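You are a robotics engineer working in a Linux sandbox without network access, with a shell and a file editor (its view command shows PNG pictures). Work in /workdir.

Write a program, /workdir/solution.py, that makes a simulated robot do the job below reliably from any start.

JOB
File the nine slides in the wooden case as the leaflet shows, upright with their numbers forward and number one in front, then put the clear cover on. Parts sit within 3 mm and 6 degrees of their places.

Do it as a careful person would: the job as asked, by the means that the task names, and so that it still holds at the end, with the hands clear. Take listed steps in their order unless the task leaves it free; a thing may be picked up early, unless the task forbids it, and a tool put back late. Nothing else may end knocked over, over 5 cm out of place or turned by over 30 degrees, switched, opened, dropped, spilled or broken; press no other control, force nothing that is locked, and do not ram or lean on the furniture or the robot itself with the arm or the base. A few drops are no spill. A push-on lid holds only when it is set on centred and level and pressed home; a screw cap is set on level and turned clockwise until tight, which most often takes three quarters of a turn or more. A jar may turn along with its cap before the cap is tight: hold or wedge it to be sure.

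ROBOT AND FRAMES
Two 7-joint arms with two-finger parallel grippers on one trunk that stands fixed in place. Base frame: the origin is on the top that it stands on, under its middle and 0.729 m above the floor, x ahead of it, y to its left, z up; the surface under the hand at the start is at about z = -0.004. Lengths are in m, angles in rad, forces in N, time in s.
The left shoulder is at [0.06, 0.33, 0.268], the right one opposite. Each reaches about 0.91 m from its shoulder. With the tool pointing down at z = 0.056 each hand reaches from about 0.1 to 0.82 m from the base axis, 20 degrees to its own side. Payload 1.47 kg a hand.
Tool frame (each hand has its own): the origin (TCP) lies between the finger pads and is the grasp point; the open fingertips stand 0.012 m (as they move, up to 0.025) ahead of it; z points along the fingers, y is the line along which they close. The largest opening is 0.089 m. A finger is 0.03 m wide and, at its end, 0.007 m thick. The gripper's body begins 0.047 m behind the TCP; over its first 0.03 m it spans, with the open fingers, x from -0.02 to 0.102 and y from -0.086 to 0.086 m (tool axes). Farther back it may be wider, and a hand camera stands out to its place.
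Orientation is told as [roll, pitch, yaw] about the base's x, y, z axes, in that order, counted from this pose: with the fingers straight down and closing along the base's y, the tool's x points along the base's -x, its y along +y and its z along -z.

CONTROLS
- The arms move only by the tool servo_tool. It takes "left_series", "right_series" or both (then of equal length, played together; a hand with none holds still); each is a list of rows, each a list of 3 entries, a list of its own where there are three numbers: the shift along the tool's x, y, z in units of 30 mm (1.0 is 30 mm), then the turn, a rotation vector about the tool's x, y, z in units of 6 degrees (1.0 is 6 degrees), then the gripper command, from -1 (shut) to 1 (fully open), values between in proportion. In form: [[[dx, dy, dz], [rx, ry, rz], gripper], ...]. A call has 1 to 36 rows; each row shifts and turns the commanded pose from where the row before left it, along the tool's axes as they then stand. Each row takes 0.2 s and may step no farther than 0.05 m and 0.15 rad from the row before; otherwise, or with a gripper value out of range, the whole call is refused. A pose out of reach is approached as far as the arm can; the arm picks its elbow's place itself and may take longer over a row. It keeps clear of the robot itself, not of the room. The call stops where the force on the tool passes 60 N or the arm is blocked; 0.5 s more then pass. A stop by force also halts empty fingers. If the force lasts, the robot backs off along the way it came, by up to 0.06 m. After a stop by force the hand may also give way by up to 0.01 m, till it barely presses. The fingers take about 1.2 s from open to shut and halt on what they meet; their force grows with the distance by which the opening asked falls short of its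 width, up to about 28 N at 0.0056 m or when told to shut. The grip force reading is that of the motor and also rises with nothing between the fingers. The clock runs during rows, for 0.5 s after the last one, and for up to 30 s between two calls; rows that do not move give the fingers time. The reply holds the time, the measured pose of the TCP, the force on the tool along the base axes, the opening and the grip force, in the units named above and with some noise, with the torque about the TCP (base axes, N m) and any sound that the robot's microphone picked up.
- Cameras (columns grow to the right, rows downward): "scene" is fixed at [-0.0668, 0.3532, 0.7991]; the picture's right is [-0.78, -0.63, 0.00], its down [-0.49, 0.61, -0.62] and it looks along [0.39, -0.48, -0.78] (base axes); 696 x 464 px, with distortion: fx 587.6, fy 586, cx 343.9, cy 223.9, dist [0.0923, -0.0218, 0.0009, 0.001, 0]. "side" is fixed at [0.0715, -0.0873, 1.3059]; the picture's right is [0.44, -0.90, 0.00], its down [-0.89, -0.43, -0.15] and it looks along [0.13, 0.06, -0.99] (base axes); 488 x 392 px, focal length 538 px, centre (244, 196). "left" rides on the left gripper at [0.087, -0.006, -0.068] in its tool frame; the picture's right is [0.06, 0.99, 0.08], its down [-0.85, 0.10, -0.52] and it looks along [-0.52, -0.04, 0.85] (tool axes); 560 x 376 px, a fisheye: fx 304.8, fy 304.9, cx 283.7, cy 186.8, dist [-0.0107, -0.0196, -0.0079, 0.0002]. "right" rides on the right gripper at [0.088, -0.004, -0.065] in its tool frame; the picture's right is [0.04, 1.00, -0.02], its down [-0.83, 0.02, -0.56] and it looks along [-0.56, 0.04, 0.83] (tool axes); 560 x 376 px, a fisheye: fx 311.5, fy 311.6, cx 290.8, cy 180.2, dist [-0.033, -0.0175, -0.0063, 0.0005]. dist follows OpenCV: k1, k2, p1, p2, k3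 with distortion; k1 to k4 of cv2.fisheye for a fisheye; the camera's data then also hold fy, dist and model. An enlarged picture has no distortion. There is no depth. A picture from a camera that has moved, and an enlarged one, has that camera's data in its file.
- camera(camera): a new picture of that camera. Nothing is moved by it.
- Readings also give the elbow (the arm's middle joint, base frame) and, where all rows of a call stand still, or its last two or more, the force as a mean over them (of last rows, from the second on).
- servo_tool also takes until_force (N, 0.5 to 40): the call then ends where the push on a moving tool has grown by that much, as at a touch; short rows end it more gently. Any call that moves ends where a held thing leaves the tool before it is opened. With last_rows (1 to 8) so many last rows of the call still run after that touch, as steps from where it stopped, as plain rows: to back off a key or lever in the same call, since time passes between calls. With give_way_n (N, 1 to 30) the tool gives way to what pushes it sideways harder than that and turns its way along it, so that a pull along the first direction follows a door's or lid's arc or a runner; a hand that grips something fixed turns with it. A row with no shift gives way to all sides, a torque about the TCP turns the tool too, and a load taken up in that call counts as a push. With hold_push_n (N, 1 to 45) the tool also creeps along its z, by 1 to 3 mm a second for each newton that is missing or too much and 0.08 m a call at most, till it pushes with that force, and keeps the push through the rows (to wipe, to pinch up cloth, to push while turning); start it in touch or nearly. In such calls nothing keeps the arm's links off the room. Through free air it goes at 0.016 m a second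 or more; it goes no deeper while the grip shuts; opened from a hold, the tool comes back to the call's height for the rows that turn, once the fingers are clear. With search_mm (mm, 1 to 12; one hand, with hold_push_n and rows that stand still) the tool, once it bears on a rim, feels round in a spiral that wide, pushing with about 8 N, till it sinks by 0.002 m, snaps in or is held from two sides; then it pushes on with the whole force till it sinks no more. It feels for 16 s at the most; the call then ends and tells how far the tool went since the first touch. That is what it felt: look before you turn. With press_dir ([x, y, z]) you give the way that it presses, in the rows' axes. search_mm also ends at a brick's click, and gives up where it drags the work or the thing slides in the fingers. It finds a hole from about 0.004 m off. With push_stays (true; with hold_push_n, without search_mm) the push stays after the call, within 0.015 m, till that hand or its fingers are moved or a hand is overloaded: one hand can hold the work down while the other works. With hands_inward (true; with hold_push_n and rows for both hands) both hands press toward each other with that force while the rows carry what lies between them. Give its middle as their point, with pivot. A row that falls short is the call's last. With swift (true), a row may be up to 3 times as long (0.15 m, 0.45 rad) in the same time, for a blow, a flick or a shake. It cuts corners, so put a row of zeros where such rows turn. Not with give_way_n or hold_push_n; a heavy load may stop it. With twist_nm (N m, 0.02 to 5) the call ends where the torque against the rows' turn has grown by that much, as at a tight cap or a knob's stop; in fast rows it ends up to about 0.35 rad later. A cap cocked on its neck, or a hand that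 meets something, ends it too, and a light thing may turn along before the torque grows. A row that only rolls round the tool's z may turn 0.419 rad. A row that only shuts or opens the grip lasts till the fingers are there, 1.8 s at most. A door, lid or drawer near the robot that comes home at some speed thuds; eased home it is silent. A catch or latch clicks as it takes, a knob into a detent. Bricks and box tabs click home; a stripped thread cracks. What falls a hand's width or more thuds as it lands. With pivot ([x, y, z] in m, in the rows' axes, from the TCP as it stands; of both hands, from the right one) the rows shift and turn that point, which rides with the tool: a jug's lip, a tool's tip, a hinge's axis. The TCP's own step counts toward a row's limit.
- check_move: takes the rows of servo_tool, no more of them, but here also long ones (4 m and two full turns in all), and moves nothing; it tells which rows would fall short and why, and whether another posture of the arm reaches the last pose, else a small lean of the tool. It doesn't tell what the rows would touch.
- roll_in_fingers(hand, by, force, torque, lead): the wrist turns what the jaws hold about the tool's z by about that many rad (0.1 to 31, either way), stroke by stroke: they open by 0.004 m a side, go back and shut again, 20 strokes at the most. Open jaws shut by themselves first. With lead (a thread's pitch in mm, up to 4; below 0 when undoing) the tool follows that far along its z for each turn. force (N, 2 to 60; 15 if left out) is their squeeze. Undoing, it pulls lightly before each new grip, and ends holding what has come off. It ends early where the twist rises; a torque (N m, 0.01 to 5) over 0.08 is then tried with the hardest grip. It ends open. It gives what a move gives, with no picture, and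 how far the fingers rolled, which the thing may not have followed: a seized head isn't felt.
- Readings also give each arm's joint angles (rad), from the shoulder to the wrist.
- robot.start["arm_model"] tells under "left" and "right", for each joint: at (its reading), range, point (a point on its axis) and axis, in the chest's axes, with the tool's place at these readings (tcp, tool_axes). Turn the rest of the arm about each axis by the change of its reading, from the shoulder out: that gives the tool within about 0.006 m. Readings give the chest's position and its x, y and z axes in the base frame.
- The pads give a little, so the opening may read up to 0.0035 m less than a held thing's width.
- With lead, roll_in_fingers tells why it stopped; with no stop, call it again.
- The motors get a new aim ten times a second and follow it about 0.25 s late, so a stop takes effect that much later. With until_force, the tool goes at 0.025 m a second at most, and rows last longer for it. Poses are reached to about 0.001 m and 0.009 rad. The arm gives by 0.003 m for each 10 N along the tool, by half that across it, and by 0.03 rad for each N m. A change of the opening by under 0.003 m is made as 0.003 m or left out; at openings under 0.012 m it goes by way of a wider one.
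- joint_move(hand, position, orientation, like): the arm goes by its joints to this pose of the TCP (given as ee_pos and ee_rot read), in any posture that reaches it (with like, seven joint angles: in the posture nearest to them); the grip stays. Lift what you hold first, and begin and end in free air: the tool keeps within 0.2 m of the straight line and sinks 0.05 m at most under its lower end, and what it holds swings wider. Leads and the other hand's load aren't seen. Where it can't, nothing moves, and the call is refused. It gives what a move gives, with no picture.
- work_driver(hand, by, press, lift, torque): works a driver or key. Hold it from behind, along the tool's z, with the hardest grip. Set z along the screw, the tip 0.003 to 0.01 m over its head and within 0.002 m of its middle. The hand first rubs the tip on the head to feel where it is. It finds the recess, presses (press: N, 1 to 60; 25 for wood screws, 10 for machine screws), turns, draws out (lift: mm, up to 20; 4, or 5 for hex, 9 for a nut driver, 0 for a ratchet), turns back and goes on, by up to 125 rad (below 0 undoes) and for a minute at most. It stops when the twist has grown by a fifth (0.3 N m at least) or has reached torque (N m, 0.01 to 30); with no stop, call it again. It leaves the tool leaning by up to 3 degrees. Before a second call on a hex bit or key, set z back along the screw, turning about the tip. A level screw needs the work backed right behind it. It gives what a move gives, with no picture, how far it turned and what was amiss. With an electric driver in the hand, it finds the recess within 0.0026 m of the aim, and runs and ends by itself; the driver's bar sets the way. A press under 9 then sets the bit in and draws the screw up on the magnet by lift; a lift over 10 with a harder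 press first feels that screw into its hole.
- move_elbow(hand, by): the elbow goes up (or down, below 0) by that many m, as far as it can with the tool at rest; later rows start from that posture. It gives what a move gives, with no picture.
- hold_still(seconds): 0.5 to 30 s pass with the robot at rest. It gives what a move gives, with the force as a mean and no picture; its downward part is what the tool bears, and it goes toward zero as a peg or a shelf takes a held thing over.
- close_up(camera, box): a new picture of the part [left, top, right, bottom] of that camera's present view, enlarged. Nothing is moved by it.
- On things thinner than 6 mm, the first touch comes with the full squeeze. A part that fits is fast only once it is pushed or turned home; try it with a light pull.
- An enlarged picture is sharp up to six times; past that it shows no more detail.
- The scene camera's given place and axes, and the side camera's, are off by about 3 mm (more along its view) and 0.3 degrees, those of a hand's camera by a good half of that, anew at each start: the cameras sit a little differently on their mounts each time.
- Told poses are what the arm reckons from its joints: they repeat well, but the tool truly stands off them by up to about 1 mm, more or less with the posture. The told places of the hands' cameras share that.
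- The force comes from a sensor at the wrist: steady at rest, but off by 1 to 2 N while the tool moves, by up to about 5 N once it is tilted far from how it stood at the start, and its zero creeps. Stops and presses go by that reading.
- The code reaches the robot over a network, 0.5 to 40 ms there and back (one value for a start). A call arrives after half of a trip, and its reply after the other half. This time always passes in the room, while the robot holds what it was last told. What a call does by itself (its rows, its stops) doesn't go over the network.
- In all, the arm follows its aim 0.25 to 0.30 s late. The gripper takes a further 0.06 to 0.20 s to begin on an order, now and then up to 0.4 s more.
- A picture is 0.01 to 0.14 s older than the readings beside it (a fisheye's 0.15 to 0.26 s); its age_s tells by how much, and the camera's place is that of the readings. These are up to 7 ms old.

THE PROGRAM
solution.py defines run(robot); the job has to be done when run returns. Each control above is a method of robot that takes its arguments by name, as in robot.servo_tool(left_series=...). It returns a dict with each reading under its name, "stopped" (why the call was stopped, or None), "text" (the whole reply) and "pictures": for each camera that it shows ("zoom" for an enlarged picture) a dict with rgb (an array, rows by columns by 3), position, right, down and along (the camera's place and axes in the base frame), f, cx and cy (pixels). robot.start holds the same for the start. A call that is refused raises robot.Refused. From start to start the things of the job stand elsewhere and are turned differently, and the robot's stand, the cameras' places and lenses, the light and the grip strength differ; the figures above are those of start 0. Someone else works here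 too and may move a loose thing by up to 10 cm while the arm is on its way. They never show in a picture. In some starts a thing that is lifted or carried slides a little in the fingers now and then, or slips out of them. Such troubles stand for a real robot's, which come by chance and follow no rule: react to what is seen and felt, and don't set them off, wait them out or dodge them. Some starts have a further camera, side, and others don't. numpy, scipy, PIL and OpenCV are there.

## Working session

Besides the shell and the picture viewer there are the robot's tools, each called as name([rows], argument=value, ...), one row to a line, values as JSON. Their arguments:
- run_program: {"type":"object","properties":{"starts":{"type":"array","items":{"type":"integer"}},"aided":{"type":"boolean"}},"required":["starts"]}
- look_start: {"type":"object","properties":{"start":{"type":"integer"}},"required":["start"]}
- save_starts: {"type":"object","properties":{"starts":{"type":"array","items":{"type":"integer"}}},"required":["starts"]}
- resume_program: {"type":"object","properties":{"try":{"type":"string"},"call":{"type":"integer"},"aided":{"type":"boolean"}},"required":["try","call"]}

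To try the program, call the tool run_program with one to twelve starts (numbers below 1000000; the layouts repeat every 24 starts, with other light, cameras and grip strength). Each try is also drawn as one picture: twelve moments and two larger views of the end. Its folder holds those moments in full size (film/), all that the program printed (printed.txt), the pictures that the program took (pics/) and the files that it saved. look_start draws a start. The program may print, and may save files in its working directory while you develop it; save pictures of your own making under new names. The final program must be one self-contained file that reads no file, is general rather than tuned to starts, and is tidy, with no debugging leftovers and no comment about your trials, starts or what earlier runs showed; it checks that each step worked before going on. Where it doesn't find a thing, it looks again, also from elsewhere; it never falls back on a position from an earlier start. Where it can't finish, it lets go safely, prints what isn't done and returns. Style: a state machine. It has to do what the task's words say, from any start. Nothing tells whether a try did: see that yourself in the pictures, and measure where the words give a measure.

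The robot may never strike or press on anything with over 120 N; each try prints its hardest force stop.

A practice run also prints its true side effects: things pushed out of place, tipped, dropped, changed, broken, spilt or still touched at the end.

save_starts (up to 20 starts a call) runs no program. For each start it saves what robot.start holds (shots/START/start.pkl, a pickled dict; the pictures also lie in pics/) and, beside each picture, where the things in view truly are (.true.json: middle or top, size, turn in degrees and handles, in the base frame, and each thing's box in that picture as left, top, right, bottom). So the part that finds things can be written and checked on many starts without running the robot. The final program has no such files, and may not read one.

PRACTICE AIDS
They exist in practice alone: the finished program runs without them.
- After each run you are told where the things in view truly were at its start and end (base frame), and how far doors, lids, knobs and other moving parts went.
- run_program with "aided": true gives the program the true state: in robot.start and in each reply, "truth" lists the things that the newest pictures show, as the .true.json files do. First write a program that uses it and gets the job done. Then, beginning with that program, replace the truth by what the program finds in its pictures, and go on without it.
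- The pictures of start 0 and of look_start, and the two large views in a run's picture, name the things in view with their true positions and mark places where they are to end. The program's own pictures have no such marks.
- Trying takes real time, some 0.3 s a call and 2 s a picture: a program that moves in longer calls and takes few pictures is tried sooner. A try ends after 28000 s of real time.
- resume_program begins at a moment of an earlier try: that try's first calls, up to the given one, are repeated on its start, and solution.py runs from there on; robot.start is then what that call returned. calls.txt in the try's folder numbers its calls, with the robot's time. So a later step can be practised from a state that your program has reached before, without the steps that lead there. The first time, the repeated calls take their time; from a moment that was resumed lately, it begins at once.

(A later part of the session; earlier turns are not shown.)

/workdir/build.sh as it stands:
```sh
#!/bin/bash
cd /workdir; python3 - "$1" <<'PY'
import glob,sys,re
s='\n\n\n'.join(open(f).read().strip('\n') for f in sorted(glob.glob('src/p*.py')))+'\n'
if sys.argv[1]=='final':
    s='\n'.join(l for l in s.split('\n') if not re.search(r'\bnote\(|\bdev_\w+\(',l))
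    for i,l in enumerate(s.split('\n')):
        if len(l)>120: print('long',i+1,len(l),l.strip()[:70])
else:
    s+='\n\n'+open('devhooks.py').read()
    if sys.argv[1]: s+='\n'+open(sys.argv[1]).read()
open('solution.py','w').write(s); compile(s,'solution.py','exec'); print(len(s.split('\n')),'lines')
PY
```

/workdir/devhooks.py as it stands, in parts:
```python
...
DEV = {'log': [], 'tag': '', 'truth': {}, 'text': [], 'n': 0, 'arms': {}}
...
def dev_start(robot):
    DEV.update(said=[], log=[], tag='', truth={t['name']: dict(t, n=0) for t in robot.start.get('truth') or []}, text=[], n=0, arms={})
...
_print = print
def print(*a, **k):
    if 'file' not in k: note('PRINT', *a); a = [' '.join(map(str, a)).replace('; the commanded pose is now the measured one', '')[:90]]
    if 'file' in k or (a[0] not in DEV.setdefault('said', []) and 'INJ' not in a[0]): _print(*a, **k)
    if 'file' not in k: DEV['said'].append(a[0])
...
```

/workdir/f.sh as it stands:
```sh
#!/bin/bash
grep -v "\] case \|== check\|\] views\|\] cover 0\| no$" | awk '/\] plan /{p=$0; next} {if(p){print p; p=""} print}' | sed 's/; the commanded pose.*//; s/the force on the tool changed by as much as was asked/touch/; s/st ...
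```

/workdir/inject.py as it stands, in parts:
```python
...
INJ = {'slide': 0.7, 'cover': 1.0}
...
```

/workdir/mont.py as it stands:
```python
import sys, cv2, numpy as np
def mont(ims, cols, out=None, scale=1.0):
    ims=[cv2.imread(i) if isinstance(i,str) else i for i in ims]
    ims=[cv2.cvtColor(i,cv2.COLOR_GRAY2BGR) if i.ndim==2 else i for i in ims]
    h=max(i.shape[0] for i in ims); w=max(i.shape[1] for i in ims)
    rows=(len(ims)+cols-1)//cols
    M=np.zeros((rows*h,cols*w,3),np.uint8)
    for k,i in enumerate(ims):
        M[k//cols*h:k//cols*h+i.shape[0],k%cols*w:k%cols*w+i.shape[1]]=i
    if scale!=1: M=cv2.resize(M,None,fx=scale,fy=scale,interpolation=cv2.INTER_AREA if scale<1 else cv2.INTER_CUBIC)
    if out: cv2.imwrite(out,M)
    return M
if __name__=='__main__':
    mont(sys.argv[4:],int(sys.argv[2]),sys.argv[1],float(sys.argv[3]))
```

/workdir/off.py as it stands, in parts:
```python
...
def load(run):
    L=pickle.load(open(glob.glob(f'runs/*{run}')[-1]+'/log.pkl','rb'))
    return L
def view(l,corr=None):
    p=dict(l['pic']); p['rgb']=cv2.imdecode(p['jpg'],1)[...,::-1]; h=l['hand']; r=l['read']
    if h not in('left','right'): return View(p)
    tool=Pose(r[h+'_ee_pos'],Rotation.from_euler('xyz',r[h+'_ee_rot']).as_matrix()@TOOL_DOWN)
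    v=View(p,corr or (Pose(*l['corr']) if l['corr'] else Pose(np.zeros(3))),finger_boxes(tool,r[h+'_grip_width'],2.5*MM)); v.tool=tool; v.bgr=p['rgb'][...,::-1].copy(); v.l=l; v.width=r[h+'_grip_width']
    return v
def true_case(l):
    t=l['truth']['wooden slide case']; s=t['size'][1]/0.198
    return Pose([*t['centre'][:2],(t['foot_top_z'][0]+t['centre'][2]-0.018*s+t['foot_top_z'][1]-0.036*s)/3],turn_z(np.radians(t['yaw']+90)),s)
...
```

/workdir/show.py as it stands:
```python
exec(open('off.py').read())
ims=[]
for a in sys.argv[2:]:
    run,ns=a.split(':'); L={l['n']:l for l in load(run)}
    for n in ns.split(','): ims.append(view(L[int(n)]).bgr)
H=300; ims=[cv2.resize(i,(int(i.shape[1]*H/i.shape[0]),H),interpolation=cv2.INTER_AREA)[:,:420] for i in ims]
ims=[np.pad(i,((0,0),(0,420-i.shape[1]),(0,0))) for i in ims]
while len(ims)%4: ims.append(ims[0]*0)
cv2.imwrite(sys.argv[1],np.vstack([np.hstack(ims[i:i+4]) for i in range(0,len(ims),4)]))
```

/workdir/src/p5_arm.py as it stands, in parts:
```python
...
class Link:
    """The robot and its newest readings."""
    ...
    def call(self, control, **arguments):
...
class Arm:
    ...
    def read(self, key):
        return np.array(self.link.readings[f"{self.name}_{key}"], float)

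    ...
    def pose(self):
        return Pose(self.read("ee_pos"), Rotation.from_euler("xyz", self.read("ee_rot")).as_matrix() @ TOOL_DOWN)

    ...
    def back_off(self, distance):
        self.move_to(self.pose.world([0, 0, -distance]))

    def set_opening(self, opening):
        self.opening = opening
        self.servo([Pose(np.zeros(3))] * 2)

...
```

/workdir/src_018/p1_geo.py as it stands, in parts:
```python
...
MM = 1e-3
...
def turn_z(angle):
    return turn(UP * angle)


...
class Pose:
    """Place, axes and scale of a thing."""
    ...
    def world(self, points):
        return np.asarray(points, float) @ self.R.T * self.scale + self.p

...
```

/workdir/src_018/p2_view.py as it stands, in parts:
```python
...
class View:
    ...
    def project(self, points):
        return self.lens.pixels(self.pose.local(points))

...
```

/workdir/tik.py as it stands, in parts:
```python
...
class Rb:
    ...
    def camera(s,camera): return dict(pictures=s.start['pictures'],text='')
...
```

run_program(starts=[21,32,33,10], aided=true)

```text
start 21: the program ran to its end; ended at 1308 s after 847 calls; force stops 0; side effects: none; picture: runs/022_start21/film.png
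truly, at the start (base frame, m): wooden slide case middle [0.262, 0.107, 0.015], turned -83.0 degrees; red lecture slide middle [0.294, 0.281, 0.021], turned -71.0 degrees; yellow lecture slide middle [0.375, -0.092, 0.021], turned -65.0 degrees; blue lecture slide middle [0.187, 0.192, 0.021], turned -84.0 degrees; white lecture slide middle [0.303, 0.208, 0.021], turned -94.0 degrees; green lecture slide middle [0.259, 0.288, 0.021], turned -90.0 degrees; orange lecture slide middle [0.241, 0.205, 0.021], turned 97.0 degrees; black lecture slide middle [0.196, 0.27, 0.021], turned -88.0 degrees; pink lecture slide middle [0.277, -0.135, 0.021], turned 92.0 degrees; teal lecture slide middle [0.219, -0.126, 0.021], turned 96.0 degrees; clear slide cover middle [0.278, -0.012, 0.023], turned 84.0 degrees; lecture slide leaflet middle [0.515, 0.093, 0.124], turned -90.0 degrees; disc player play key middle [0.537, 0.386, 0.031], slid to -0.0 (shut 0.0, open 0.002); blue folder middle [0.601, -0.283, 0.243], turned -83.0 degrees; stack of papers middle [0.6, -0.282, 0.229], turned -83.0 degrees; black folder middle [0.597, -0.28, 0.215], turned -83.0 degrees
truly, at the end (base frame, m): wooden slide case middle [0.262, 0.107, 0.015], turned -83.0 degrees; red lecture slide middle [0.193, 0.098, 0.032], turned -83.0 degrees; yellow lecture slide middle [0.21, 0.101, 0.032], turned -83.0 degrees; blue lecture slide middle [0.227, 0.103, 0.032], turned -83.0 degrees; white lecture slide middle [0.244, 0.105, 0.032], turned -83.0 degrees; green lecture slide middle [0.262, 0.107, 0.032], turned -83.0 degrees; orange lecture slide middle [0.279, 0.109, 0.032], turned -83.0 degrees; black lecture slide middle [0.297, 0.111, 0.032], turned -83.0 degrees; pink lecture slide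 middle [0.313, 0.113, 0.032], turned -83.0 degrees; teal lecture slide middle [0.331, 0.115, 0.032], turned -83.0 degrees; clear slide cover middle [0.262, 0.107, 0.049], turned 97.0 degrees; blue folder middle [0.601, -0.283, 0.243], turned -83.0 degrees; stack of papers middle [0.6, -0.282, 0.229], turned -83.0 degrees; black folder middle [0.597, -0.28, 0.215], turned -83.0 degrees; stack of papers middle [0.6, -0.281, 0.202], turned -84.0 degrees; stack of papers middle [0.6, -0.283, 0.144], turned -84.0 degrees
truly, parts that move: disc player play key slides from 0 (shut) to 2 (open) mm: -0 at the start, -0 to -0 on the way, -0 at the end
take_slide: the fingers did not get hold of it
take_slide: it is no longer where it was
filed [9, 8, 7, 6, 5, 4, 3, 2, 1] covered True calls 847

start 32: the program ran to its end; ended at 1186 s after 802 calls; force stops 0; side effects: none; picture: runs/022_start32/film.png
truly, at the start (base frame, m): wooden slide case middle [0.291, -0.024, 0.017], turned -87.0 degrees; red lecture slide middle [0.294, 0.159, 0.024], turned 91.0 degrees; yellow lecture slide middle [0.321, -0.238, 0.024], turned -81.0 degrees; blue lecture slide middle [0.367, 0.078, 0.024], turned 86.0 degrees; white lecture slide middle [0.232, 0.145, 0.024], turned -92.0 degrees; green lecture slide middle [0.301, 0.062, 0.024], turned -90.0 degrees; orange lecture slide middle [0.349, 0.155, 0.024], turned 93.0 degrees; black lecture slide middle [0.235, 0.073, 0.024], turned 81.0 degrees; pink lecture slide middle [0.343, -0.249, 0.024], turned -104.0 degrees; teal lecture slide middle [0.22, -0.235, 0.024], turned 84.0 degrees; clear slide cover middle [0.297, -0.155, 0.026], turned 97.0 degrees; blue folder middle [0.585, -0.43, 0.246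], turned -87.0 degrees; stack of papers middle [0.586, -0.427, 0.231], turned -88.0 degrees; black folder middle [0.587, -0.425, 0.218], turned -88.0 degrees; stack of papers middle [0.586, -0.426, 0.205], turned -89.0 degrees; black folder middle [0.585, -0.425, 0.192], turned -89.0 degrees
truly, at the end (base frame, m): wooden slide case middle [0.291, -0.024, 0.017], turned -87.0 degrees; red lecture slide middle [0.224, -0.028, 0.034], turned -88.0 degrees; yellow lecture slide middle [0.241, -0.027, 0.034], turned -87.0 degrees; blue lecture slide middle [0.258, -0.026, 0.034], turned -87.0 degrees; white lecture slide middle [0.275, -0.026, 0.034], turned -87.0 degrees; green lecture slide middle [0.292, -0.025, 0.034], turned -87.0 degrees; orange lecture slide middle [0.308, -0.024, 0.034], turned -88.0 degrees; black lecture slide middle [0.325, -0.023, 0.034], turned -87.0 degrees; pink lecture slide middle [0.342, -0.023, 0.034], turned -86.0 degrees; teal lecture slide middle [0.358, -0.022, 0.034], turned -87.0 degrees; clear slide cover middle [0.292, -0.025, 0.05], turned 93.0 degrees; blue folder middle [0.585, -0.43, 0.246], turned -87.0 degrees; stack of papers middle [0.586, -0.427, 0.231], turned -88.0 degrees; black folder middle [0.587, -0.425, 0.218], turned -88.0 degrees; stack of papers middle [0.586, -0.426, 0.205], turned -89.0 degrees; black folder middle [0.585, -0.425, 0.192], turned -89.0 degrees
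truly, parts that move: radio aerial tip slides from 0 (shut) to 170 (open) mm: 0 at the start, 0 to 0 on the way, 0 at the end; radio aerial turns from 0 (shut) to 115 (open) degrees: -0 at the start, -0 to -0 on the way, -0 at the end; disc player play key slides from 0 (shut) to 2 (open) mm: -0 at the start, -0 to -0 on the way, -0 at the end
take_slide: the fingers did not get hold of it
filed [9, 8, 7, 6, 5, 4, 3, 2, 1] covered True calls 802

start 33: the program ran to its end; ended at 1399 s after 927 calls; force stops 0; side effects: none; picture: runs/022_start33/film.png
truly, at the start (base frame, m): wooden slide case middle [0.302, 0.025, 0.023], turned -85.0 degrees; red lecture slide middle [0.36, 0.132, 0.03], turned 95.0 degrees; yellow lecture slide middle [0.225, 0.119, 0.03], turned -85.0 degrees; blue lecture slide middle [0.352, 0.213, 0.03], turned 95.0 degrees; white lecture slide middle [0.292, 0.126, 0.03], turned -85.0 degrees; green lecture slide middle [0.237, -0.213, 0.03], turned -80.0 degrees; orange lecture slide middle [0.206, 0.197, 0.03], turned 90.0 degrees; black lecture slide middle [0.285, 0.207, 0.03], turned -85.0 degrees; pink lecture slide middle [0.342, -0.184, 0.03], turned -99.0 degrees; teal lecture slide middle [0.39, -0.186, 0.03], turned -85.0 degrees; clear slide cover middle [0.313, -0.094, 0.032], turned 95.0 degrees; lecture slide leaflet middle [0.572, -0.018, 0.132], turned -84.0 degrees; pocket diary middle [0.346, 0.347, 0.007], turned -64.0 degrees; disc player play key middle [0.575, 0.269, 0.04], slid to -0.0 (shut 0.0, open 0.002); slide sorting board middle [0.304, 0.001, 0.008], turned -85.0 degrees; folded glasses middle [0.612, 0.393, 0.062], turned -55.0 degrees
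truly, at the end (base frame, m): wooden slide case middle [0.302, 0.025, 0.023], turned -84.0 degrees; red lecture slide middle [0.232, 0.018, 0.04], turned -84.0 degrees; yellow lecture slide middle [0.25, 0.02, 0.04], turned -84.0 degrees; blue lecture slide middle [0.267, 0.022, 0.04], turned -84.0 degrees; white lecture slide middle [0.284, 0.023, 0.04], turned -85.0 degrees; green lecture slide middle [0.302, 0.026, 0.04], turned -85.0 degrees; orange lecture slide middle [0.319, 0.027, 0.04], turned -84.0 degrees; black lecture slide middle [0.336, 0.029, 0.04], turned -85.0 degrees; pink lecture slide middle [0.354, 0.03, 0.04], turned -85.0 degrees; teal lecture slide middle [0.371, 0.032, 0.04], turned -84.0 degrees; clear slide cover middle [0.302, 0.025, 0.057], turned 96.0 degrees; blue folder middle [0.622, -0.404, 0.248], turned -83.0 degrees; stack of papers middle [0.622, -0.401, 0.235], turned -84.0 degrees; black folder middle [0.623, -0.399, 0.222], turned -84.0 degrees; stack of papers middle [0.622, -0.401, 0.209], turned -86.0 degrees; black folder middle [0.622, -0.399, 0.196], turned -85.0 degrees
truly, parts that move: disc player play key slides from 0 (shut) to 2 (open) mm: -0 at the start, -0 to -0 on the way, -0 at the end; radio aerial tip slides from 0 (shut) to 170 (open) mm: 0 at the start, 0 to 0 on the way, 0 at the end; radio aerial turns from 0 (shut) to 115 (open) degrees: -0 at the start, -0 to -0 on the way, -0 at the end
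hand_over: stopped in row 5 (left hand): the held thing left the tool
check_slide: slide 6 does not stand in its slot
take_slide: stopped in row 6 (left hand): the held thing left the tool
take_slide: it is no longer where it was
filed [9, 8, 7, 6, 5, 4, 3, 2, 1] covered True calls 927

start 10: the program ran to its end; ended at 1339 s after 864 calls; force stops 0; side effects: none; picture: runs/022_start10/film.png
truly, at the start (base frame, m): wooden slide case middle [0.29, -0.081, 0.021], turned -96.0 degrees; red lecture slide middle [0.251, -0.311, 0.028], turned 85.0 degrees; yellow lecture slide middle [0.317, -0.283, 0.028], turned -82.0 degrees; blue lecture slide middle [0.249, 0.023, 0.028], turned -95.0 degrees; white lecture slide middle [0.362, 0.093, 0.028], turned 90.0 degrees; green lecture slide middle [0.285, 0.103, 0.028], turned -105.0 degrees; orange lecture slide middle [0.313, 0.031, 0.028], turned -91.0 degrees; black lecture slide middle [0.218, -0.291, 0.028], turned 85.0 degrees; pink lecture slide middle [0.256, 0.098, 0.028], turned 83.0 degrees; teal lecture slide middle [0.366, 0.011, 0.028], turned 84.0 degrees; clear slide cover middle [0.288, -0.198, 0.03], turned 99.0 degrees; lecture slide leaflet middle [0.531, -0.169, 0.131], turned -93.0 degrees; blue folder middle [0.541, -0.547, 0.259], turned -95.0 degrees; stack of papers middle [0.541, -0.545, 0.246], turned -95.0 degrees; black folder middle [0.543, -0.543, 0.233], turned -96.0 degrees; stack of papers middle [0.541, -0.544, 0.219], turned -97.0 degrees
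truly, at the end (base frame, m): wooden slide case middle [0.285, -0.081, 0.021], turned -95.0 degrees; red lecture slide middle [0.217, -0.075, 0.039], turned -95.0 degrees; yellow lecture slide middle [0.234, -0.076, 0.039], turned -95.0 degrees; blue lecture slide middle [0.25, -0.078, 0.039], turned -95.0 degrees; white lecture slide middle [0.267, -0.08, 0.039], turned -95.0 degrees; green lecture slide middle [0.285, -0.081, 0.039], turned -95.0 degrees; orange lecture slide middle [0.302, -0.082, 0.039], turned -95.0 degrees; black lecture slide middle [0.319, -0.084, 0.039], turned -95.0 degrees; pink lecture slide middle [0.336, -0.085, 0.039], turned -95.0 degrees; teal lecture slide middle [0.353, -0.086, 0.039], turned -95.0 degrees; clear slide cover middle [0.285, -0.08, 0.055], turned 85.0 degrees; blue folder middle [0.541, -0.547, 0.259], turned -95.0 degrees; stack of papers middle [0.541, -0.545, 0.246], turned -95.0 degrees; black folder middle [0.543, -0.543, 0.233], turned -96.0 degrees; stack of papers middle [0.541, -0.544, 0.219], turned -97.0 degrees; black folder middle [0.541, -0.543, 0.206], turned -96.0 degrees
truly, parts that move: radio aerial tip slides from 0 (shut) to 170 (open) mm: 0 at the start, 0 to 0 on the way, 0 at the end; radio aerial turns from 0 (shut) to 115 (open) degrees: -0 at the start, -0 to -0 on the way, -0 at the end; disc player play key slides from 0 (shut) to 2 (open) mm: -0 at the start, -0 to -0 on the way, -0 at the end; radio tuning dial turns from 0 (shut) to 280 (open) degrees: 35 at the start, 35 to 35 on the way, 35 at the end
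take_slide: it is no longer where it was
filed [9, 8, 7, 6, 5, 4, 3, 2, 1] covered True calls 864
```

```bash
cd /workdir && cat > pr.sh <<'EOF'
#!/bin/bash
for r in "$@"; do echo "## $r"; grep "PRINT\|REFUSED" $r/notes.txt | sed 's/; the commanded pose.*//; s/PRINT //; s/insert_slide: INJ/INJ/' | cut -c1-70 | awk '{n=$1; $1=""; if($0!=p) printf "%s%s |", n, $0; else printf "%s", n; p=$0}' | cut -c1-1100; echo; done
EOF
chmod +x pr.sh; ./pr.sh runs/022_*; grep "\] case \|\] found " runs/022_start10/notes.txt | sed 's/  */ /g' | cut -c1-75 | tail -n +11
```

```text
## runs/022_start10
[105] INJ 9 0.2 |[271] INJ 6 0.3 |[363] take_slide: it is no longer where it was |[439][500] INJ 4 0.5 |[604] INJ 3 0.5 |[689] INJ 2 0.6 |[812] put_cover: INJ cover 0.5 |

## runs/022_start21
[201] INJ 7 0.3 |[240] take_slide: the fingers did not get hold of it |[259][328][341] take_slide: it is no longer where it was |[588] INJ 3 0.1 |[706] INJ 1 0.2 |[797] put_cover: INJ cover 0.2 |

## runs/022_start32
[197] INJ 7 0.6 |[288] INJ 6 0.3 |[428] INJ 4 0.6 |[490] INJ 3 0.6 |[598] INJ 2 0.5 |[683] take_slide: the fingers did not get hold of it |[750] put_cover: INJ cover 0.9 |

## runs/022_start33
[100] INJ 9 0.4 |[216] INJ 8 0.4 |[297] INJ 7 0.2 |[336] hand_over: stopped in row 5 (left hand): the held thing left the |[426] INJ 6 0.8 |[511] check_slide: slide 6 does not stand in its slot |[701] take_slide: stopped in row 6 (left hand): the held thing left th |[732] take_slide: it is no longer where it was |[776] INJ 1 1.0 |[877] put_cover: INJ cover 0.2 |

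[61] case 0.762 0.785 0.722 [-1.55 -0.43 2.78] err(-1.6 -0.4 2.4 | 0.2) s 0
[146] case 0.787 0.825 0.739 [ 0.16 -0.23 0. ] err(0.2 -0.5 -0.2 | 0.2) s 0
[198] case 0.799 0.811 0.783 [-0.42 0.17 0. ] err(-0.2 -0.3 -0.2 | 0.2) s 0
[243] case 0.803 0.818 0.781 [0.22 0.04 0. ] err(0.1 -0.3 -0.2 | 0.2) s 0.9
[343] case 0.77 0.828 0.675 [-5.83 -0.06 0. ] err(-0.5 0.2 0.9 | 0.3) s 0.9
[419] case 0.74 0.81 0.612 [0.11 0.08 0. ] err(-0.4 0.3 0.9 | 0.4) s 0.9510
[555] case 0.78 0.817 0.697 [0.25 0.09 0. ] err(-0.1 0.3 0.9 | 0.4) s 0.951
[662] case 0.591 0.584 0.555 [-0.13 -0.04 0. ] err(-0.2 0.3 0.9 | 0.3) s 0.
[751] case 0.76 0.821 0.627 [-0.47 -0.45 0. ] err(-0.7 -0.1 -0.2 | 0.3) s 0
[782] case 0.675 0.739 0.499 [0.04 0.57 0. ] err(-0.6 0.5 -0.2 | 0.2) s 0.9
[847] case 0.496 0.492 0.493 [ 0.52 -0.19 0. ] err(-0.2 0.2 0.9 | 0.3) s 0.
```

```bash
cd /workdir && cat > n.sh <<'EOF'
#!/bin/bash
# n.sh RUN FROM TO
awk -v a=$2 -v b=$3 '{n=substr($1,2)+0} n>=a && n<=b' runs/*$1/notes.txt | grep -v "\] breaks\|== recover\|== insert" | ./f.sh
EOF
chmod +x n.sh; ./n.sh 022_start10 271 365 | grep -v "\] slide .*| -\?[0-9.]*) OK"; echo; ./n.sh 022_start33 426 530| grep -v "\] slide .*| -\?[0-9.]*) OK"
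```

```text
[271] PRINT insert_slide: INJ 6 0.3
[273] == survey t=393 left [ 0.31 -0.01 0. ]
[286] slide 0.802 0.726 seen 1.0 orange(-0.2 -0.1 0.3 | -0.9) tilt 109/109 OK
[286] slide 0.505 0.422 seen 0.527 black(5.5 0.5 4.8 | -179.3) tilt 167/1 OK
[286] == read_slide t=412 left
[286] plan right 0.685 room 3.159 81.366 w 0.048 [ 5.69 -0. -31.23] lean 0.06 yaw -0.102
[291] fit [0.68] 0.52 seen 0.397 pink(-4.7 3.2 3.1 | -174.7) tilt 84/0
[291] label 4 [0.45 0.43]
[294] fit [0.64, 0.29] 0.453 seen 0.259 pink(-4.0 2.8 1.7 | -174.9) tilt 12/0
[294] == read_slide t=431 right
[294] plan left 0.984 room 2.108 85.142 w 0.048 [-27.44 -0. 17.49] lean 0.069 yaw 1.786
[299] fit [0.85] 0.816 seen 1.0 orange(0.2 0.3 -0.1 | 1.4) tilt 110/109
[302] fit [0.79, 0.8] 0.699 seen 1.0 orange(0.0 -0.4 1.0 | 179.7) tilt 109/109
[302] == take_slide t=445 left
[302] plan left 2.202 room 1.955 85.613 w 0.048 [27.44 0. 17.49] lean 0.071 yaw 1.783
[311] fit [0.8, 0.78, 0.76] 0.669 seen 1.0 orange(0.1 -0.2 0.7 | 179.5) tilt 109/109
[315] stop in row 7 (left hand): touch
[316] stop in row 4 (left hand): touch
[317] at grip [ 0.68 -0.25 2.65] [5.59 3.29 4.09] -2.466
[318] shut 0.048
[319] == hand_over t=471 left
[319] meeting [ 0.33 -0.05 0.13] 0.003 [ 0. 0. 30.25] [ 2.07 -0.35 -1.2 2.56 1.5 0.28 0.94] [ 0.41 -0.32 -0.01 2.8 1.39 0.84 -0.69]
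[329] fit [0.83, 0.76] 0.784 seen 0.775 orange(-0.3 -0.9 0.2 | -1.3) tilt 52/52
[333] at grip [ 0.67 -0.6 -0.42] [-0.15 1.83 1.01] 0.996
[334] shut 0.003
[343] held hover w 0.0032 orange(-0.2 0.4 0.7 | -0.0)
[346] in [ -0.42 -0.63 -12.93] [-0.1 -0.4 -0.5] 13.76
[352] check 0.821 0.794 [ 0.11 -0.44 0.44] orange(-0.3 -0.6 1.2 | 0.6)
[352] label 6 [0.96 0.83]
[352] == take_slide t=522 right
[352] plan left -0.044 room 22.102 119.342 w 0.003 [ 0. 0. 30.25] lean 0.003 yaw 1.317
[363] fit [0.25, 0.25, 0.03] 0.083 seen 0.702 green(-9.1 0.5 9.8 | -0.5) tilt 0/90
[363] PRINT take_slide: it is no longer where it was
[364] == survey t=543 left [0.29 0.1 0. ]

[426] PRINT insert_slide: INJ 6 0.8
[428] == survey t=663 left [0.29 0.07 0.01]
[441] slide 0.696 0.664 seen 1.0 orange(-0.3 0.3 -0.0 | 90.9) tilt 90/90 OK
[441] slide 0.484 0.456 seen 1.0 white(-1.4 0.7 -5.4 | 179.7) tilt 1/4 OK
[441] == read_slide t=681 left
[441] plan left 0.89 room 3.495 85.687 w 0.049 [-17.84 -24.89 0. ] lean 0.041 yaw 3.119
[446] fit [0.69] 0.553 seen 0.828 orange(0.2 0.2 0.4 | 90.8) tilt 90/90
[449] fit [0.69, 0.72] 0.605 seen 0.828 orange(0.2 -0.1 0.7 | 90.6) tilt 90/90
[449] == read_slide t=700 left
[449] plan left 2.16 room 37.36 -22.286 w 0.049 [-8. 0. 31.82] lean 0.023 yaw 0.096
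[454] fit [0.35] 0.2 seen 0.856 teal(118.3 -178.1 -8.6 | -0.3)
[457] fit [0.35, 0.24] 0.165 seen 0.744 teal(119.2 -177.9 -10.8 | 0.7)
[457] == take_slide t=716 left
[457] plan left 2.085 room 3.122 85.19 w 0.049 [-17.84 -24.89 0. ] lean 0.038 yaw 3.117
[468] fit [0.69, 0.72, 0.74] 0.645 seen 0.711 orange(0.2 -0.2 0.6 | 90.6) tilt 90/90
[472] at grip [0.19 0.25 0.22] [ 3.11 -2.68 0.12] 0.384
[473] shut 0.049
[474] == hand_over t=742 left
[474] meeting [0.33 0.02 0.14] 0.003 [ 0. 24. 30.82] [ 0.57 -0.31 0.01 2.73 1.28 0.67 2.67] [ 0.68 -0.17 -0.01 2.65 1.4 0.6 0.52]
[484] fit [0.81, 0.81] 0.789 seen 0.639 orange(-0.5 -0.4 1.1 | 162.7) tilt 46/45
[488] at grip [-0.11 0.39 -0.89] [ 3.95 -0.61 0.82] 0.979
[489] shut 0.003
[496] held hover w 0.0033 orange(-0.6 -0.4 0.6 | 179.8)
[499] in [ -0.41 0.03 -13.5 ] [ 0. 0. -0.4] 13.642
[505] check 0.771 0.745 [ 0.37 0.92 -0.04] orange(-1.1 0.1 1.6 | 179.7)
[508] check 0.769 0.693 [ 0.2 0.78 -0.11] orange(-1.2 -0.1 1.5 | 179.5)
[511] check 0.909 0.869 [ 0.35 0.8 -0.74] orange(-1.1 -0.0 0.9 | 179.6)
[511] PRINT check_slide: slide 6 does not stand in its slot
[514] == survey t=802 left [0.32 0.03 0.01]
[527] == read_slide t=822 left
[527] plan left 0.628 room 2.878 101.57 w 0.049 [ 0. 0. 31.82] lean 0.014 yaw 0.103
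[530] fit [0.77] 0.747 seen 0.638 orange(-0.5 0.3 1.1 | 179.9)
```

```bash
cd /workdir && cat > knock.py <<'EOF'
import pickle,sys,glob,re,numpy as np
N='red yellow blue white green orange black pink teal'.split()
for run in sys.argv[1:]:
    L=pickle.load(open(run+'/log.pkl','rb')); last={}; out=[]
    done={}
    T=open(run+'/notes.txt').read().split('\n')
    for i,l in enumerate(T):
        if '] check ' in l and '] label' in T[i+1]: done[int(T[i+1].split()[2])]=int(l[1:].split(']')[0])
    for l in L:
        for a,t in l['truth'].items():
            if a in last and t['n']!=last[a]['n']:
                d=np.linalg.norm(np.subtract(t['centre'],last[a]['centre']))
                k=N.index(a.split()[0])+1 if a.endswith('lecture slide') else 0 if 'cover' in a else None
                own=k is not None and done.get(k+1,0)<t['n'] and last[a]['n']<=done.get(k,1e9)
                if (d>0.0025 or abs(t['tilt']-last[a]['tilt'])>6) and not own: out.append('%s %d-%d %.0fmm tilt %s>%s'%(a.replace(' lecture slide',''),last[a]['n'],t['n'],d*1e3,last[a]['tilt'],t['tilt']))
            last[a]=t
    print(run[5:],out)
EOF
python3 knock.py runs/022_* runs/019_*  runs/01[78]_* | grep -v "\[\]"
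```

```text
Traceback (most recent call last):
  File "/workdir/knock.py", line 15, in <module>
    if (d>0.0025 or abs(t['tilt']-last[a]['tilt'])>6) and not own: out.append('%s %d-%d %.0fmm tilt %s>%s'%(a.replace(' lecture slide',''),last[a]['n'],t['n'],d*1e3,last[a]['tilt'],t['tilt']))
                        ~^^^^^^^^
KeyError: 'tilt'
```

```bash
cd /workdir && sed -i "s/            if a in last and t\['n'\]/            if 'tilt' in t and a in last and t['n']/; s/for a,t in l\['truth'\].items():/for a,t in ((a,t) for a,t in l['truth'].items() if 'folder' not in a and 'papers' not in a):/" knock.py; python3 knock.py runs/022_* runs/019_*  runs/01[78]_* | grep -v "\[\]" | cut -c1-600
```

```text
022_start10 ['wooden slide case 311-326 5mm tilt 0>0', 'blue 311-326 25mm tilt 0>90', 'white 311-326 13mm tilt 0>90', 'green 311-326 15mm tilt 0>90', 'black 311-326 5mm tilt 1>0', 'pink 311-326 5mm tilt 0>0', 'teal 311-326 5mm tilt 0>1', 'clear slide cover 311-326 3mm tilt 0>0', 'slide sorting board 311-326 5mm tilt 0>0']
022_start21 ['orange 193-208 17mm tilt 0>88', 'orange 233-247 5mm tilt 88>87', 'orange 321-333 7mm tilt 87>63', 'orange 373-386 1mm tilt 63>70']
022_start32 ['green 189-202 30mm tilt 0>76', 'red 280-293 48mm tilt 0>91', 'green 280-293 4mm tilt 77>77']
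019_start25 ['blue 169-182 18mm tilt 0>90', 'pink 169-182 16mm tilt 0>70', 'clear slide cover 169-182 3mm tilt 0>0', 'lecture slide leaflet 169-182 3mm tilt 0>0', 'slide sorting board 169-182 3mm tilt 0>0', 'wooden slide case 330-345 5mm tilt 0>0', 'teal 330-345 8mm tilt 0>0', 'red 446-459 18mm tilt 0>90', 'yellow 484-497 4mm tilt 0>0', 'red 756-769 3mm tilt 89>90']
019_start32 ['lecture slide leaflet 276-288 6mm tilt 0>0', 'green 342-355 16mm tilt 0>70', 'green 401-412 147mm tilt 70>36', 'green 415-429 43mm tilt 36>0', 'green 429-438 75mm tilt 0>0', 'blue 495-508 34mm tilt 0>98']
```

```bash
cd /workdir && sed -n '312,327p' runs/022_start10/calls.txt | tr '\n' ';'; python3 - <<'EOF'
import pickle,numpy as np
for run,ns in (('022_start10',(311,326)),('019_start25',(169,182))):
  L={l['n']:l for l in pickle.load(open(f'/workdir/runs/{run}/log.pkl','rb'))}
  for n in ns:
    r=L[n]['read']; print('\n',n,[(k,r[k]) for k in r if any(w in k for w in('ee_','joint','elbow'))])
EOF
./n.sh 019_start25 165 185; cat > /tmp/probe.py <<'EOF'

def run(robot):
    for c in ('scene','side'):
        try: robot.camera(camera=c)
        except Exception as e: pass
    r=robot.start; print([(k[5:],r[k]) for k in r if k.startswith('left') and any(w in k for w in('joint',))]); print(r['left_elbow'],r['left_ee_pos'],r['left_ee_rot'])
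EOF
./build.sh /tmp/probe.py
```

```text
312 460.1 s servo_tool;313 460.9 s servo_tool;314 462.2 s servo_tool;315 464.3 s servo_tool;316 465.7 s servo_tool;317 466.9 s servo_tool;318 468.9 s servo_tool;319 470.8 s servo_tool;320 472.9 s servo_tool;321 475.5 s joint_move;322 479.1 s servo_tool;323 481.5 s joint_move;324 483.3 s servo_tool;325 484.3 s hold_still;326 484.3 s close_up;327 485.3 s servo_tool;
 311 [('left_ee_pos', [0.2872, 0.0737, 0.1017]), ('left_ee_rot', [-0.002, 0.073, 1.78]), ('left_joint angles', [0.347, -0.281, 0.511, 2.719, 0.295, 0.623, -0.752]), ('left_elbow', [0.016, 0.3191, 0.5621]), ('right_ee_pos', [0.4405, -0.32, 0.4205]), ('right_ee_rot', [0.002, 0.002, -1.571]), ('right_joint angles', [0.066, -0.284, -0.033, 1.778, -0.009, 1.644, -1.536]), ('right_elbow', [0.0291, -0.3339, 0.564])]

 326 [('left_ee_pos', [0.3298, -0.0486, 0.1645]), ('left_ee_rot', [0.009, -0.92, -1.574]), ('left_joint angles', [0.578, -0.12, 0.208, 2.569, 1.676, 0.616, 0.918]), ('left_elbow', [0.0671, 0.3119, 0.565]), ('right_ee_pos', [0.33, -0.1379, 0.1508]), ('right_ee_rot', [-0.911, 0.007, -3.133]), ('right_joint angles', [0.199, -0.38, -0.065, 2.843, 1.183, 0.977, -0.735]), ('right_elbow', [0.001, -0.345, 0.5592])]

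 169 [('left_ee_pos', [0.4404, 0.3198, 0.4203]), ('left_ee_rot', [-0.002, 0.002, 1.574]), ('left_joint angles', [0.04, -0.284, -0.012, 1.78, -0.002, 1.644, -1.538]), ('left_elbow', [0.028, 0.3323, 0.5642]), ('right_ee_pos', [0.3936, -0.1966, 0.0989]), ('right_ee_rot', [0.012, -0.002, -1.532]), ('right_joint angles', [0.234, -0.154, 0.152, 2.625, 0.03, 0.658, -1.25]), ('right_elbow', [0.0639, -0.321, 0.566])]

 182 [('left_ee_pos', [0.3305, 0.0572, 0.161]), ('left_ee_rot', [-0.002, -0.787, -1.572]), ('left_joint angles', [0.548, -0.347, -0.007, 2.756, 1.244, 0.695, 1.115]), ('left_elbow', [0.0169, 0.3569, 0.5609]), ('right_ee_pos', [0.3285, -0.0441, 0.1469]), ('right_ee_rot', [0.784, 0.002, -0.004]), ('right_joint angles', [0.815, -0.293, -0.206, 2.745, 1.295, 0.585, 2.655]), ('right_elbow', [0.0438, -0.3631, 0.5629])]
[169] fit [0.79, 0.69, 0.69] 0.648 seen 1.0 teal(0.1 -0.4 0.0 | -56.9) tilt 90/90
[173] at grip [ 0.71 -0.66 2.17] [-1.43 -1.09 -0.21] -1.93
[174] shut 0.048
[175] == hand_over t=250 right
[175] meeting [ 0.33 -0.03 0.13] 0.048 [ 0. 0. 31.86] [ 0.59 -0.29 0.01 2.74 1.33 0.65 2.63] [ 0.76 -0.2 -0.01 2.64 1.4 0.55 1.12]
[185] fit [0.83, 0.84] 0.808 seen 0.882 teal(0.1 -1.0 0.7 | -0.0) tilt 46/46
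1874 lines
```

resume_program(try="022_start10", call=319, aided=true)

```text
start 10: the program ran to its end; ended at 471 s after 2 calls; force stops 0; side effects: wj slide orange is still touched; picture: runs/023_start10/film.png
truly, at the start (base frame, m): wooden slide case middle [0.29, -0.081, 0.021], turned -96.0 degrees; red lecture slide middle [0.251, -0.311, 0.028], turned 85.0 degrees; yellow lecture slide middle [0.317, -0.283, 0.028], turned -82.0 degrees; blue lecture slide middle [0.249, 0.023, 0.028], turned -95.0 degrees; white lecture slide middle [0.362, 0.093, 0.028], turned 90.0 degrees; green lecture slide middle [0.285, 0.103, 0.028], turned -105.0 degrees; orange lecture slide middle [0.313, 0.031, 0.028], turned -91.0 degrees; black lecture slide middle [0.218, -0.291, 0.028], turned 85.0 degrees; pink lecture slide middle [0.256, 0.098, 0.028], turned 83.0 degrees; teal lecture slide middle [0.366, 0.011, 0.028], turned 84.0 degrees; clear slide cover middle [0.288, -0.198, 0.03], turned 99.0 degrees; lecture slide leaflet middle [0.531, -0.169, 0.131], turned -93.0 degrees; blue folder middle [0.541, -0.547, 0.259], turned -95.0 degrees; stack of papers middle [0.541, -0.545, 0.246], turned -95.0 degrees; black folder middle [0.543, -0.543, 0.233], turned -96.0 degrees; stack of papers middle [0.541, -0.544, 0.219], turned -97.0 degrees
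truly, at the end (base frame, m): wooden slide case middle [0.285, -0.081, 0.021], turned -95.0 degrees; red lecture slide middle [0.25, -0.312, 0.028], turned 86.0 degrees; yellow lecture slide middle [0.316, -0.282, 0.028], turned -81.0 degrees; blue lecture slide middle [0.26, 0.024, 0.006], turned -94.0 degrees; white lecture slide middle [0.368, 0.093, 0.016], turned 83.0 degrees; green lecture slide middle [0.294, 0.1, 0.016], turned -100.0 degrees; orange lecture slide middle [0.292, 0.047, 0.095], turned -166.0 degrees; black lecture slide middle [0.319, -0.084, 0.039], turned -95.0 degrees; pink lecture slide middle [0.336, -0.085, 0.039], turned -95.0 degrees; teal lecture slide middle [0.353, -0.086, 0.039], turned -95.0 degrees; clear slide cover middle [0.285, -0.198, 0.03], turned 100.0 degrees; slide sorting board middle [0.283, -0.104, 0.007], turned -95.0 degrees; blue folder middle [0.541, -0.547, 0.259], turned -95.0 degrees; pocket diary middle [0.485, 0.275, 0.025], turned 45.0 degrees; stack of papers middle [0.541, -0.545, 0.246], turned -95.0 degrees; black folder middle [0.543, -0.543, 0.233], turned -96.0 degrees
truly, parts that move: radio aerial tip slides from 0 (shut) to 170 (open) mm: 0 at the start, 0 to 0 on the way, 0 at the end; radio aerial turns from 0 (shut) to 115 (open) degrees: -0 at the start, -0 to -0 on the way, -0 at the end; disc player play key slides from 0 (shut) to 2 (open) mm: -0 at the start, -0 to -0 on the way, -0 at the end; radio tuning dial turns from 0 (shut) to 280 (open) degrees: 35 at the start, 35 to 35 on the way, 35 at the end
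[('joint angles', [0.347, -0.297, 0.511, 2.684, 0.29, 0.686, -0.737]), ("joints allow a tu
[0.0118, 0.3198, 0.562] [0.287, 0.0687, 0.1137] [0.007, 0.064, 1.784]
```

```bash
cd /workdir && python3 show.py v/a.png 022_start10:280,305,308,311 019_start25:163,166,169,120 2>&1 | tail -1
```

```text
KeyError: 280
```

```bash
cd /workdir && python3 show.py v/a.png 022_start10:305,308,311,363 019_start25:163,166,169,220 2>&1 | tail -1
```

```text
(no output)
```

View /workdir/v/a.png

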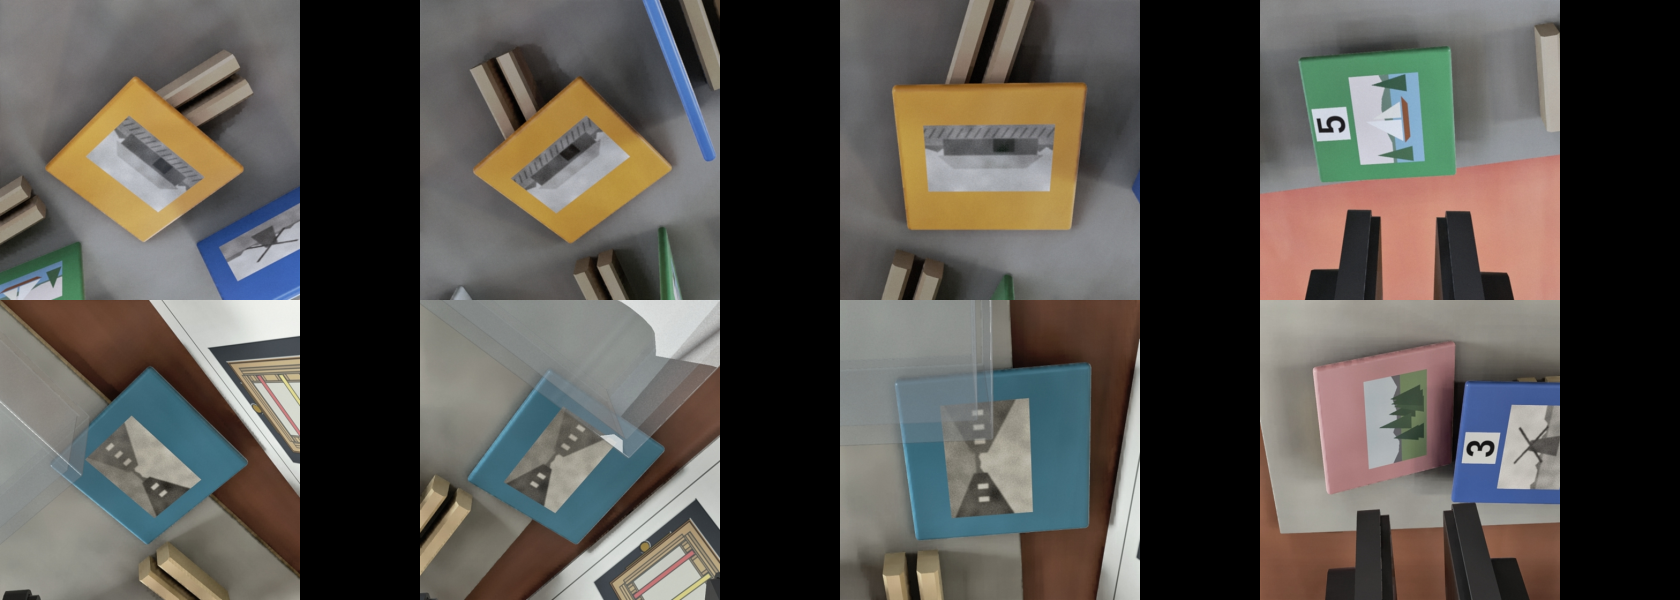

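```bash
cd /workdir && cat > /tmp/probe.py <<'EOF'

def run(robot):
    import pickle
    dev_start(robot)
    if 'arm_model' not in robot.start: robot.start['arm_model']=pickle.load(open('/workdir/shots/10/start.pkl','rb'))['arm_model']
    link=Link(robot); a=Arm(link,'left',[]); a.opening=0.0476+0.009
    def st(tag):
        link.call('hold_still',seconds=0.6); link.call('camera',camera='scene'); T=DEV['truth']
        _print(tag,a.pose.p*1e3,a.force,round(a.width,4),'case',T['wooden slide case']['centre'][:2],[T[k+' lecture slide']['tilt'] for k in('blue','white','green','orange')])
    st('start'); a.back_off(1.6*MM); st('back'); a.set_opening(0); st('shut'); a.back_off(0.05); st('up')
EOF
./build.sh /tmp/probe.py
```

```text
1878 lines
```

resume_program(try="022_start10", call=317, aided=true)

```text
start 10: the program ran to its end; ended at 476 s after 12 calls; force stops 0; side effects: wj slide orange is still touched; picture: runs/024_start10/film.png
truly, at the start (base frame, m): wooden slide case middle [0.29, -0.081, 0.021], turned -96.0 degrees; red lecture slide middle [0.251, -0.311, 0.028], turned 85.0 degrees; yellow lecture slide middle [0.317, -0.283, 0.028], turned -82.0 degrees; blue lecture slide middle [0.249, 0.023, 0.028], turned -95.0 degrees; white lecture slide middle [0.362, 0.093, 0.028], turned 90.0 degrees; green lecture slide middle [0.285, 0.103, 0.028], turned -105.0 degrees; orange lecture slide middle [0.313, 0.031, 0.028], turned -91.0 degrees; black lecture slide middle [0.218, -0.291, 0.028], turned 85.0 degrees; pink lecture slide middle [0.256, 0.098, 0.028], turned 83.0 degrees; teal lecture slide middle [0.366, 0.011, 0.028], turned 84.0 degrees; clear slide cover middle [0.288, -0.198, 0.03], turned 99.0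 degrees; lecture slide leaflet middle [0.531, -0.169, 0.131], turned -93.0 degrees; blue folder middle [0.541, -0.547, 0.259], turned -95.0 degrees; stack of papers middle [0.541, -0.545, 0.246], turned -95.0 degrees; black folder middle [0.543, -0.543, 0.233], turned -96.0 degrees; stack of papers middle [0.541, -0.544, 0.219], turned -97.0 degrees
truly, at the end (base frame, m): wooden slide case middle [0.285, -0.081, 0.021], turned -95.0 degrees; red lecture slide middle [0.25, -0.312, 0.028], turned 86.0 degrees; yellow lecture slide middle [0.316, -0.282, 0.028], turned -81.0 degrees; blue lecture slide middle [0.225, 0.024, 0.016], turned -95.0 degrees; white lecture slide middle [0.334, 0.091, 0.006], turned 88.0 degrees; green lecture slide middle [0.255, 0.109, 0.012], turned -101.0 degrees; orange lecture slide middle [0.291, 0.049, 0.063], turned -167.0 degrees; black lecture slide middle [0.319, -0.084, 0.039], turned -95.0 degrees; pink lecture slide middle [0.335, -0.086, 0.039], turned -95.0 degrees; teal lecture slide middle [0.353, -0.086, 0.039], turned -95.0 degrees; clear slide cover middle [0.285, -0.198, 0.03], turned 100.0 degrees; slide sorting board middle [0.283, -0.104, 0.007], turned -95.0 degrees; pocket diary middle [0.485, 0.275, 0.025], turned 45.0 degrees; blue folder middle [0.541, -0.547, 0.259], turned -95.0 degrees; stack of papers middle [0.541, -0.545, 0.246], turned -95.0 degrees; black folder middle [0.543, -0.543, 0.233], turned -96.0 degrees
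truly, parts that move: radio aerial tip slides from 0 (shut) to 170 (open) mm: 0 at the start, 0 to 0 on the way, 0 at the end; radio aerial turns from 0 (shut) to 115 (open) degrees: -0 at the start, -0 to -0 on the way, -0 at the end; disc player play key slides from 0 (shut) to 2 (open) mm: -0 at the start, -0 to -0 on the way, -0 at the end; radio tuning dial turns from 0 (shut) to 280 (open) degrees: 35 at the start, 35 to 35 on the way, 35 at the end
start [288.1  68.1  31.2] [ 3.  -1.2  1.8] 0.0576 case [0.29, -0.081] [0, 0, 0, 109]
back [287.3  68.7  31.4] [ 2.8 -1.6 -0.4] 0.0572 case [0.289, -0.081] [0, 0, 0, 109]
shut [288.4  69.1  32.4] [3.  0.7 2.3] 0.0472 case [0.286, -0.081] [90, 41, 75, 108]
up [286.4  71.7  81.7] [ 0.   0.1 -0.7] 0.0472 case [0.285, -0.081] [90, 90, 75, 108]
```

```bash
cd /workdir && cat > t16.py <<'EOF'
exec(open('off.py').read())
L={l['n']:l for l in load('022_start10')}; first=[l for l in L.values() if l['n']>70][0]; case=true_case(first); ims=[]
for n in (283,305,308,311):
    l=L[n]; v=view(l); im=v.bgr.copy()
    for a,t in first['truth'].items():
        if a.endswith('lecture slide'):
            P=Pose(t['centre'],turn_z(np.radians(t['yaw']+90)),case.scale)
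            u=v.project(P.world(np.array([[-7,-18,-15],[7,-18,-15],[7,18,-15],[-7,18,-15]])*MM)).astype(np.int32)
            if np.abs(u).max()<3000: cv2.polylines(im,[u],True,(0,0,255),2); cv2.putText(im,a.split()[0],tuple(u[0].tolist()),0,0.9,(255,255,255),2)
    ims.append(cv2.resize(im,(im.shape[1]*380//im.shape[0],380),interpolation=cv2.INTER_AREA))
print([(a.split()[0],t['centre'],t['yaw'],t['n']) for a,t in L[311]['truth'].items() if a.split()[0] in('orange','blue','green','white')])
cv2.imwrite('v/a.png',np.hstack(ims))
EOF
python3 t16.py
```

```text
Traceback (most recent call last):
  File "/workdir/t16.py", line 4, in <module>
    l=L[n]; v=view(l); im=v.bgr.copy()
      ~^^^
KeyError: 283
```

View /workdir/v/a.png

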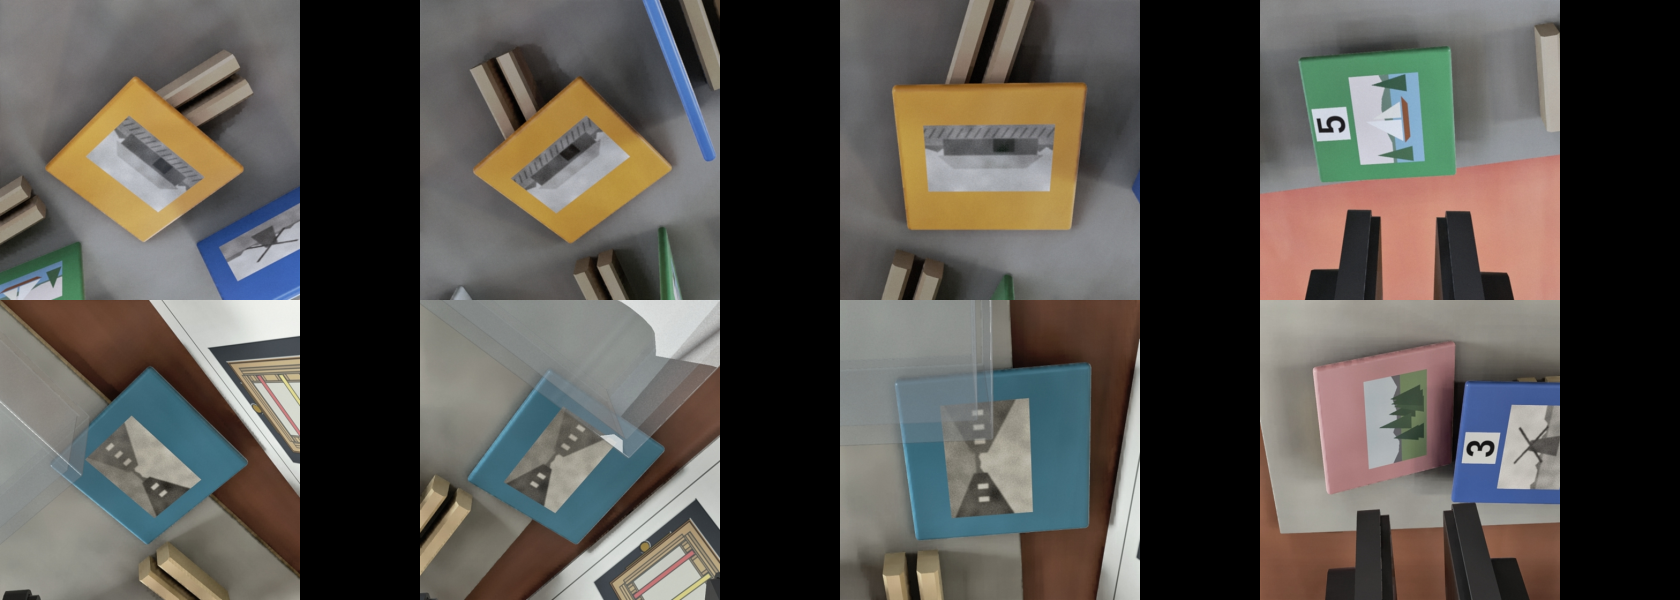

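```bash
cd /workdir && sed -i 's/for n in (283,305,308,311)/for n in (min(k for k in L if k>273),305,311)/' t16.py && python3 t16.py
```

```text
[('blue', [0.248, 0.023, 0.028], -95.0, 311), ('white', [0.362, 0.093, 0.028], 90.0, 311), ('green', [0.285, 0.103, 0.028], -105.0, 311), ('orange', [0.293, 0.044, 0.013], -168.0, 311), ('blue', [0.541, -0.547, 0.259], -95.0, 311)]
```

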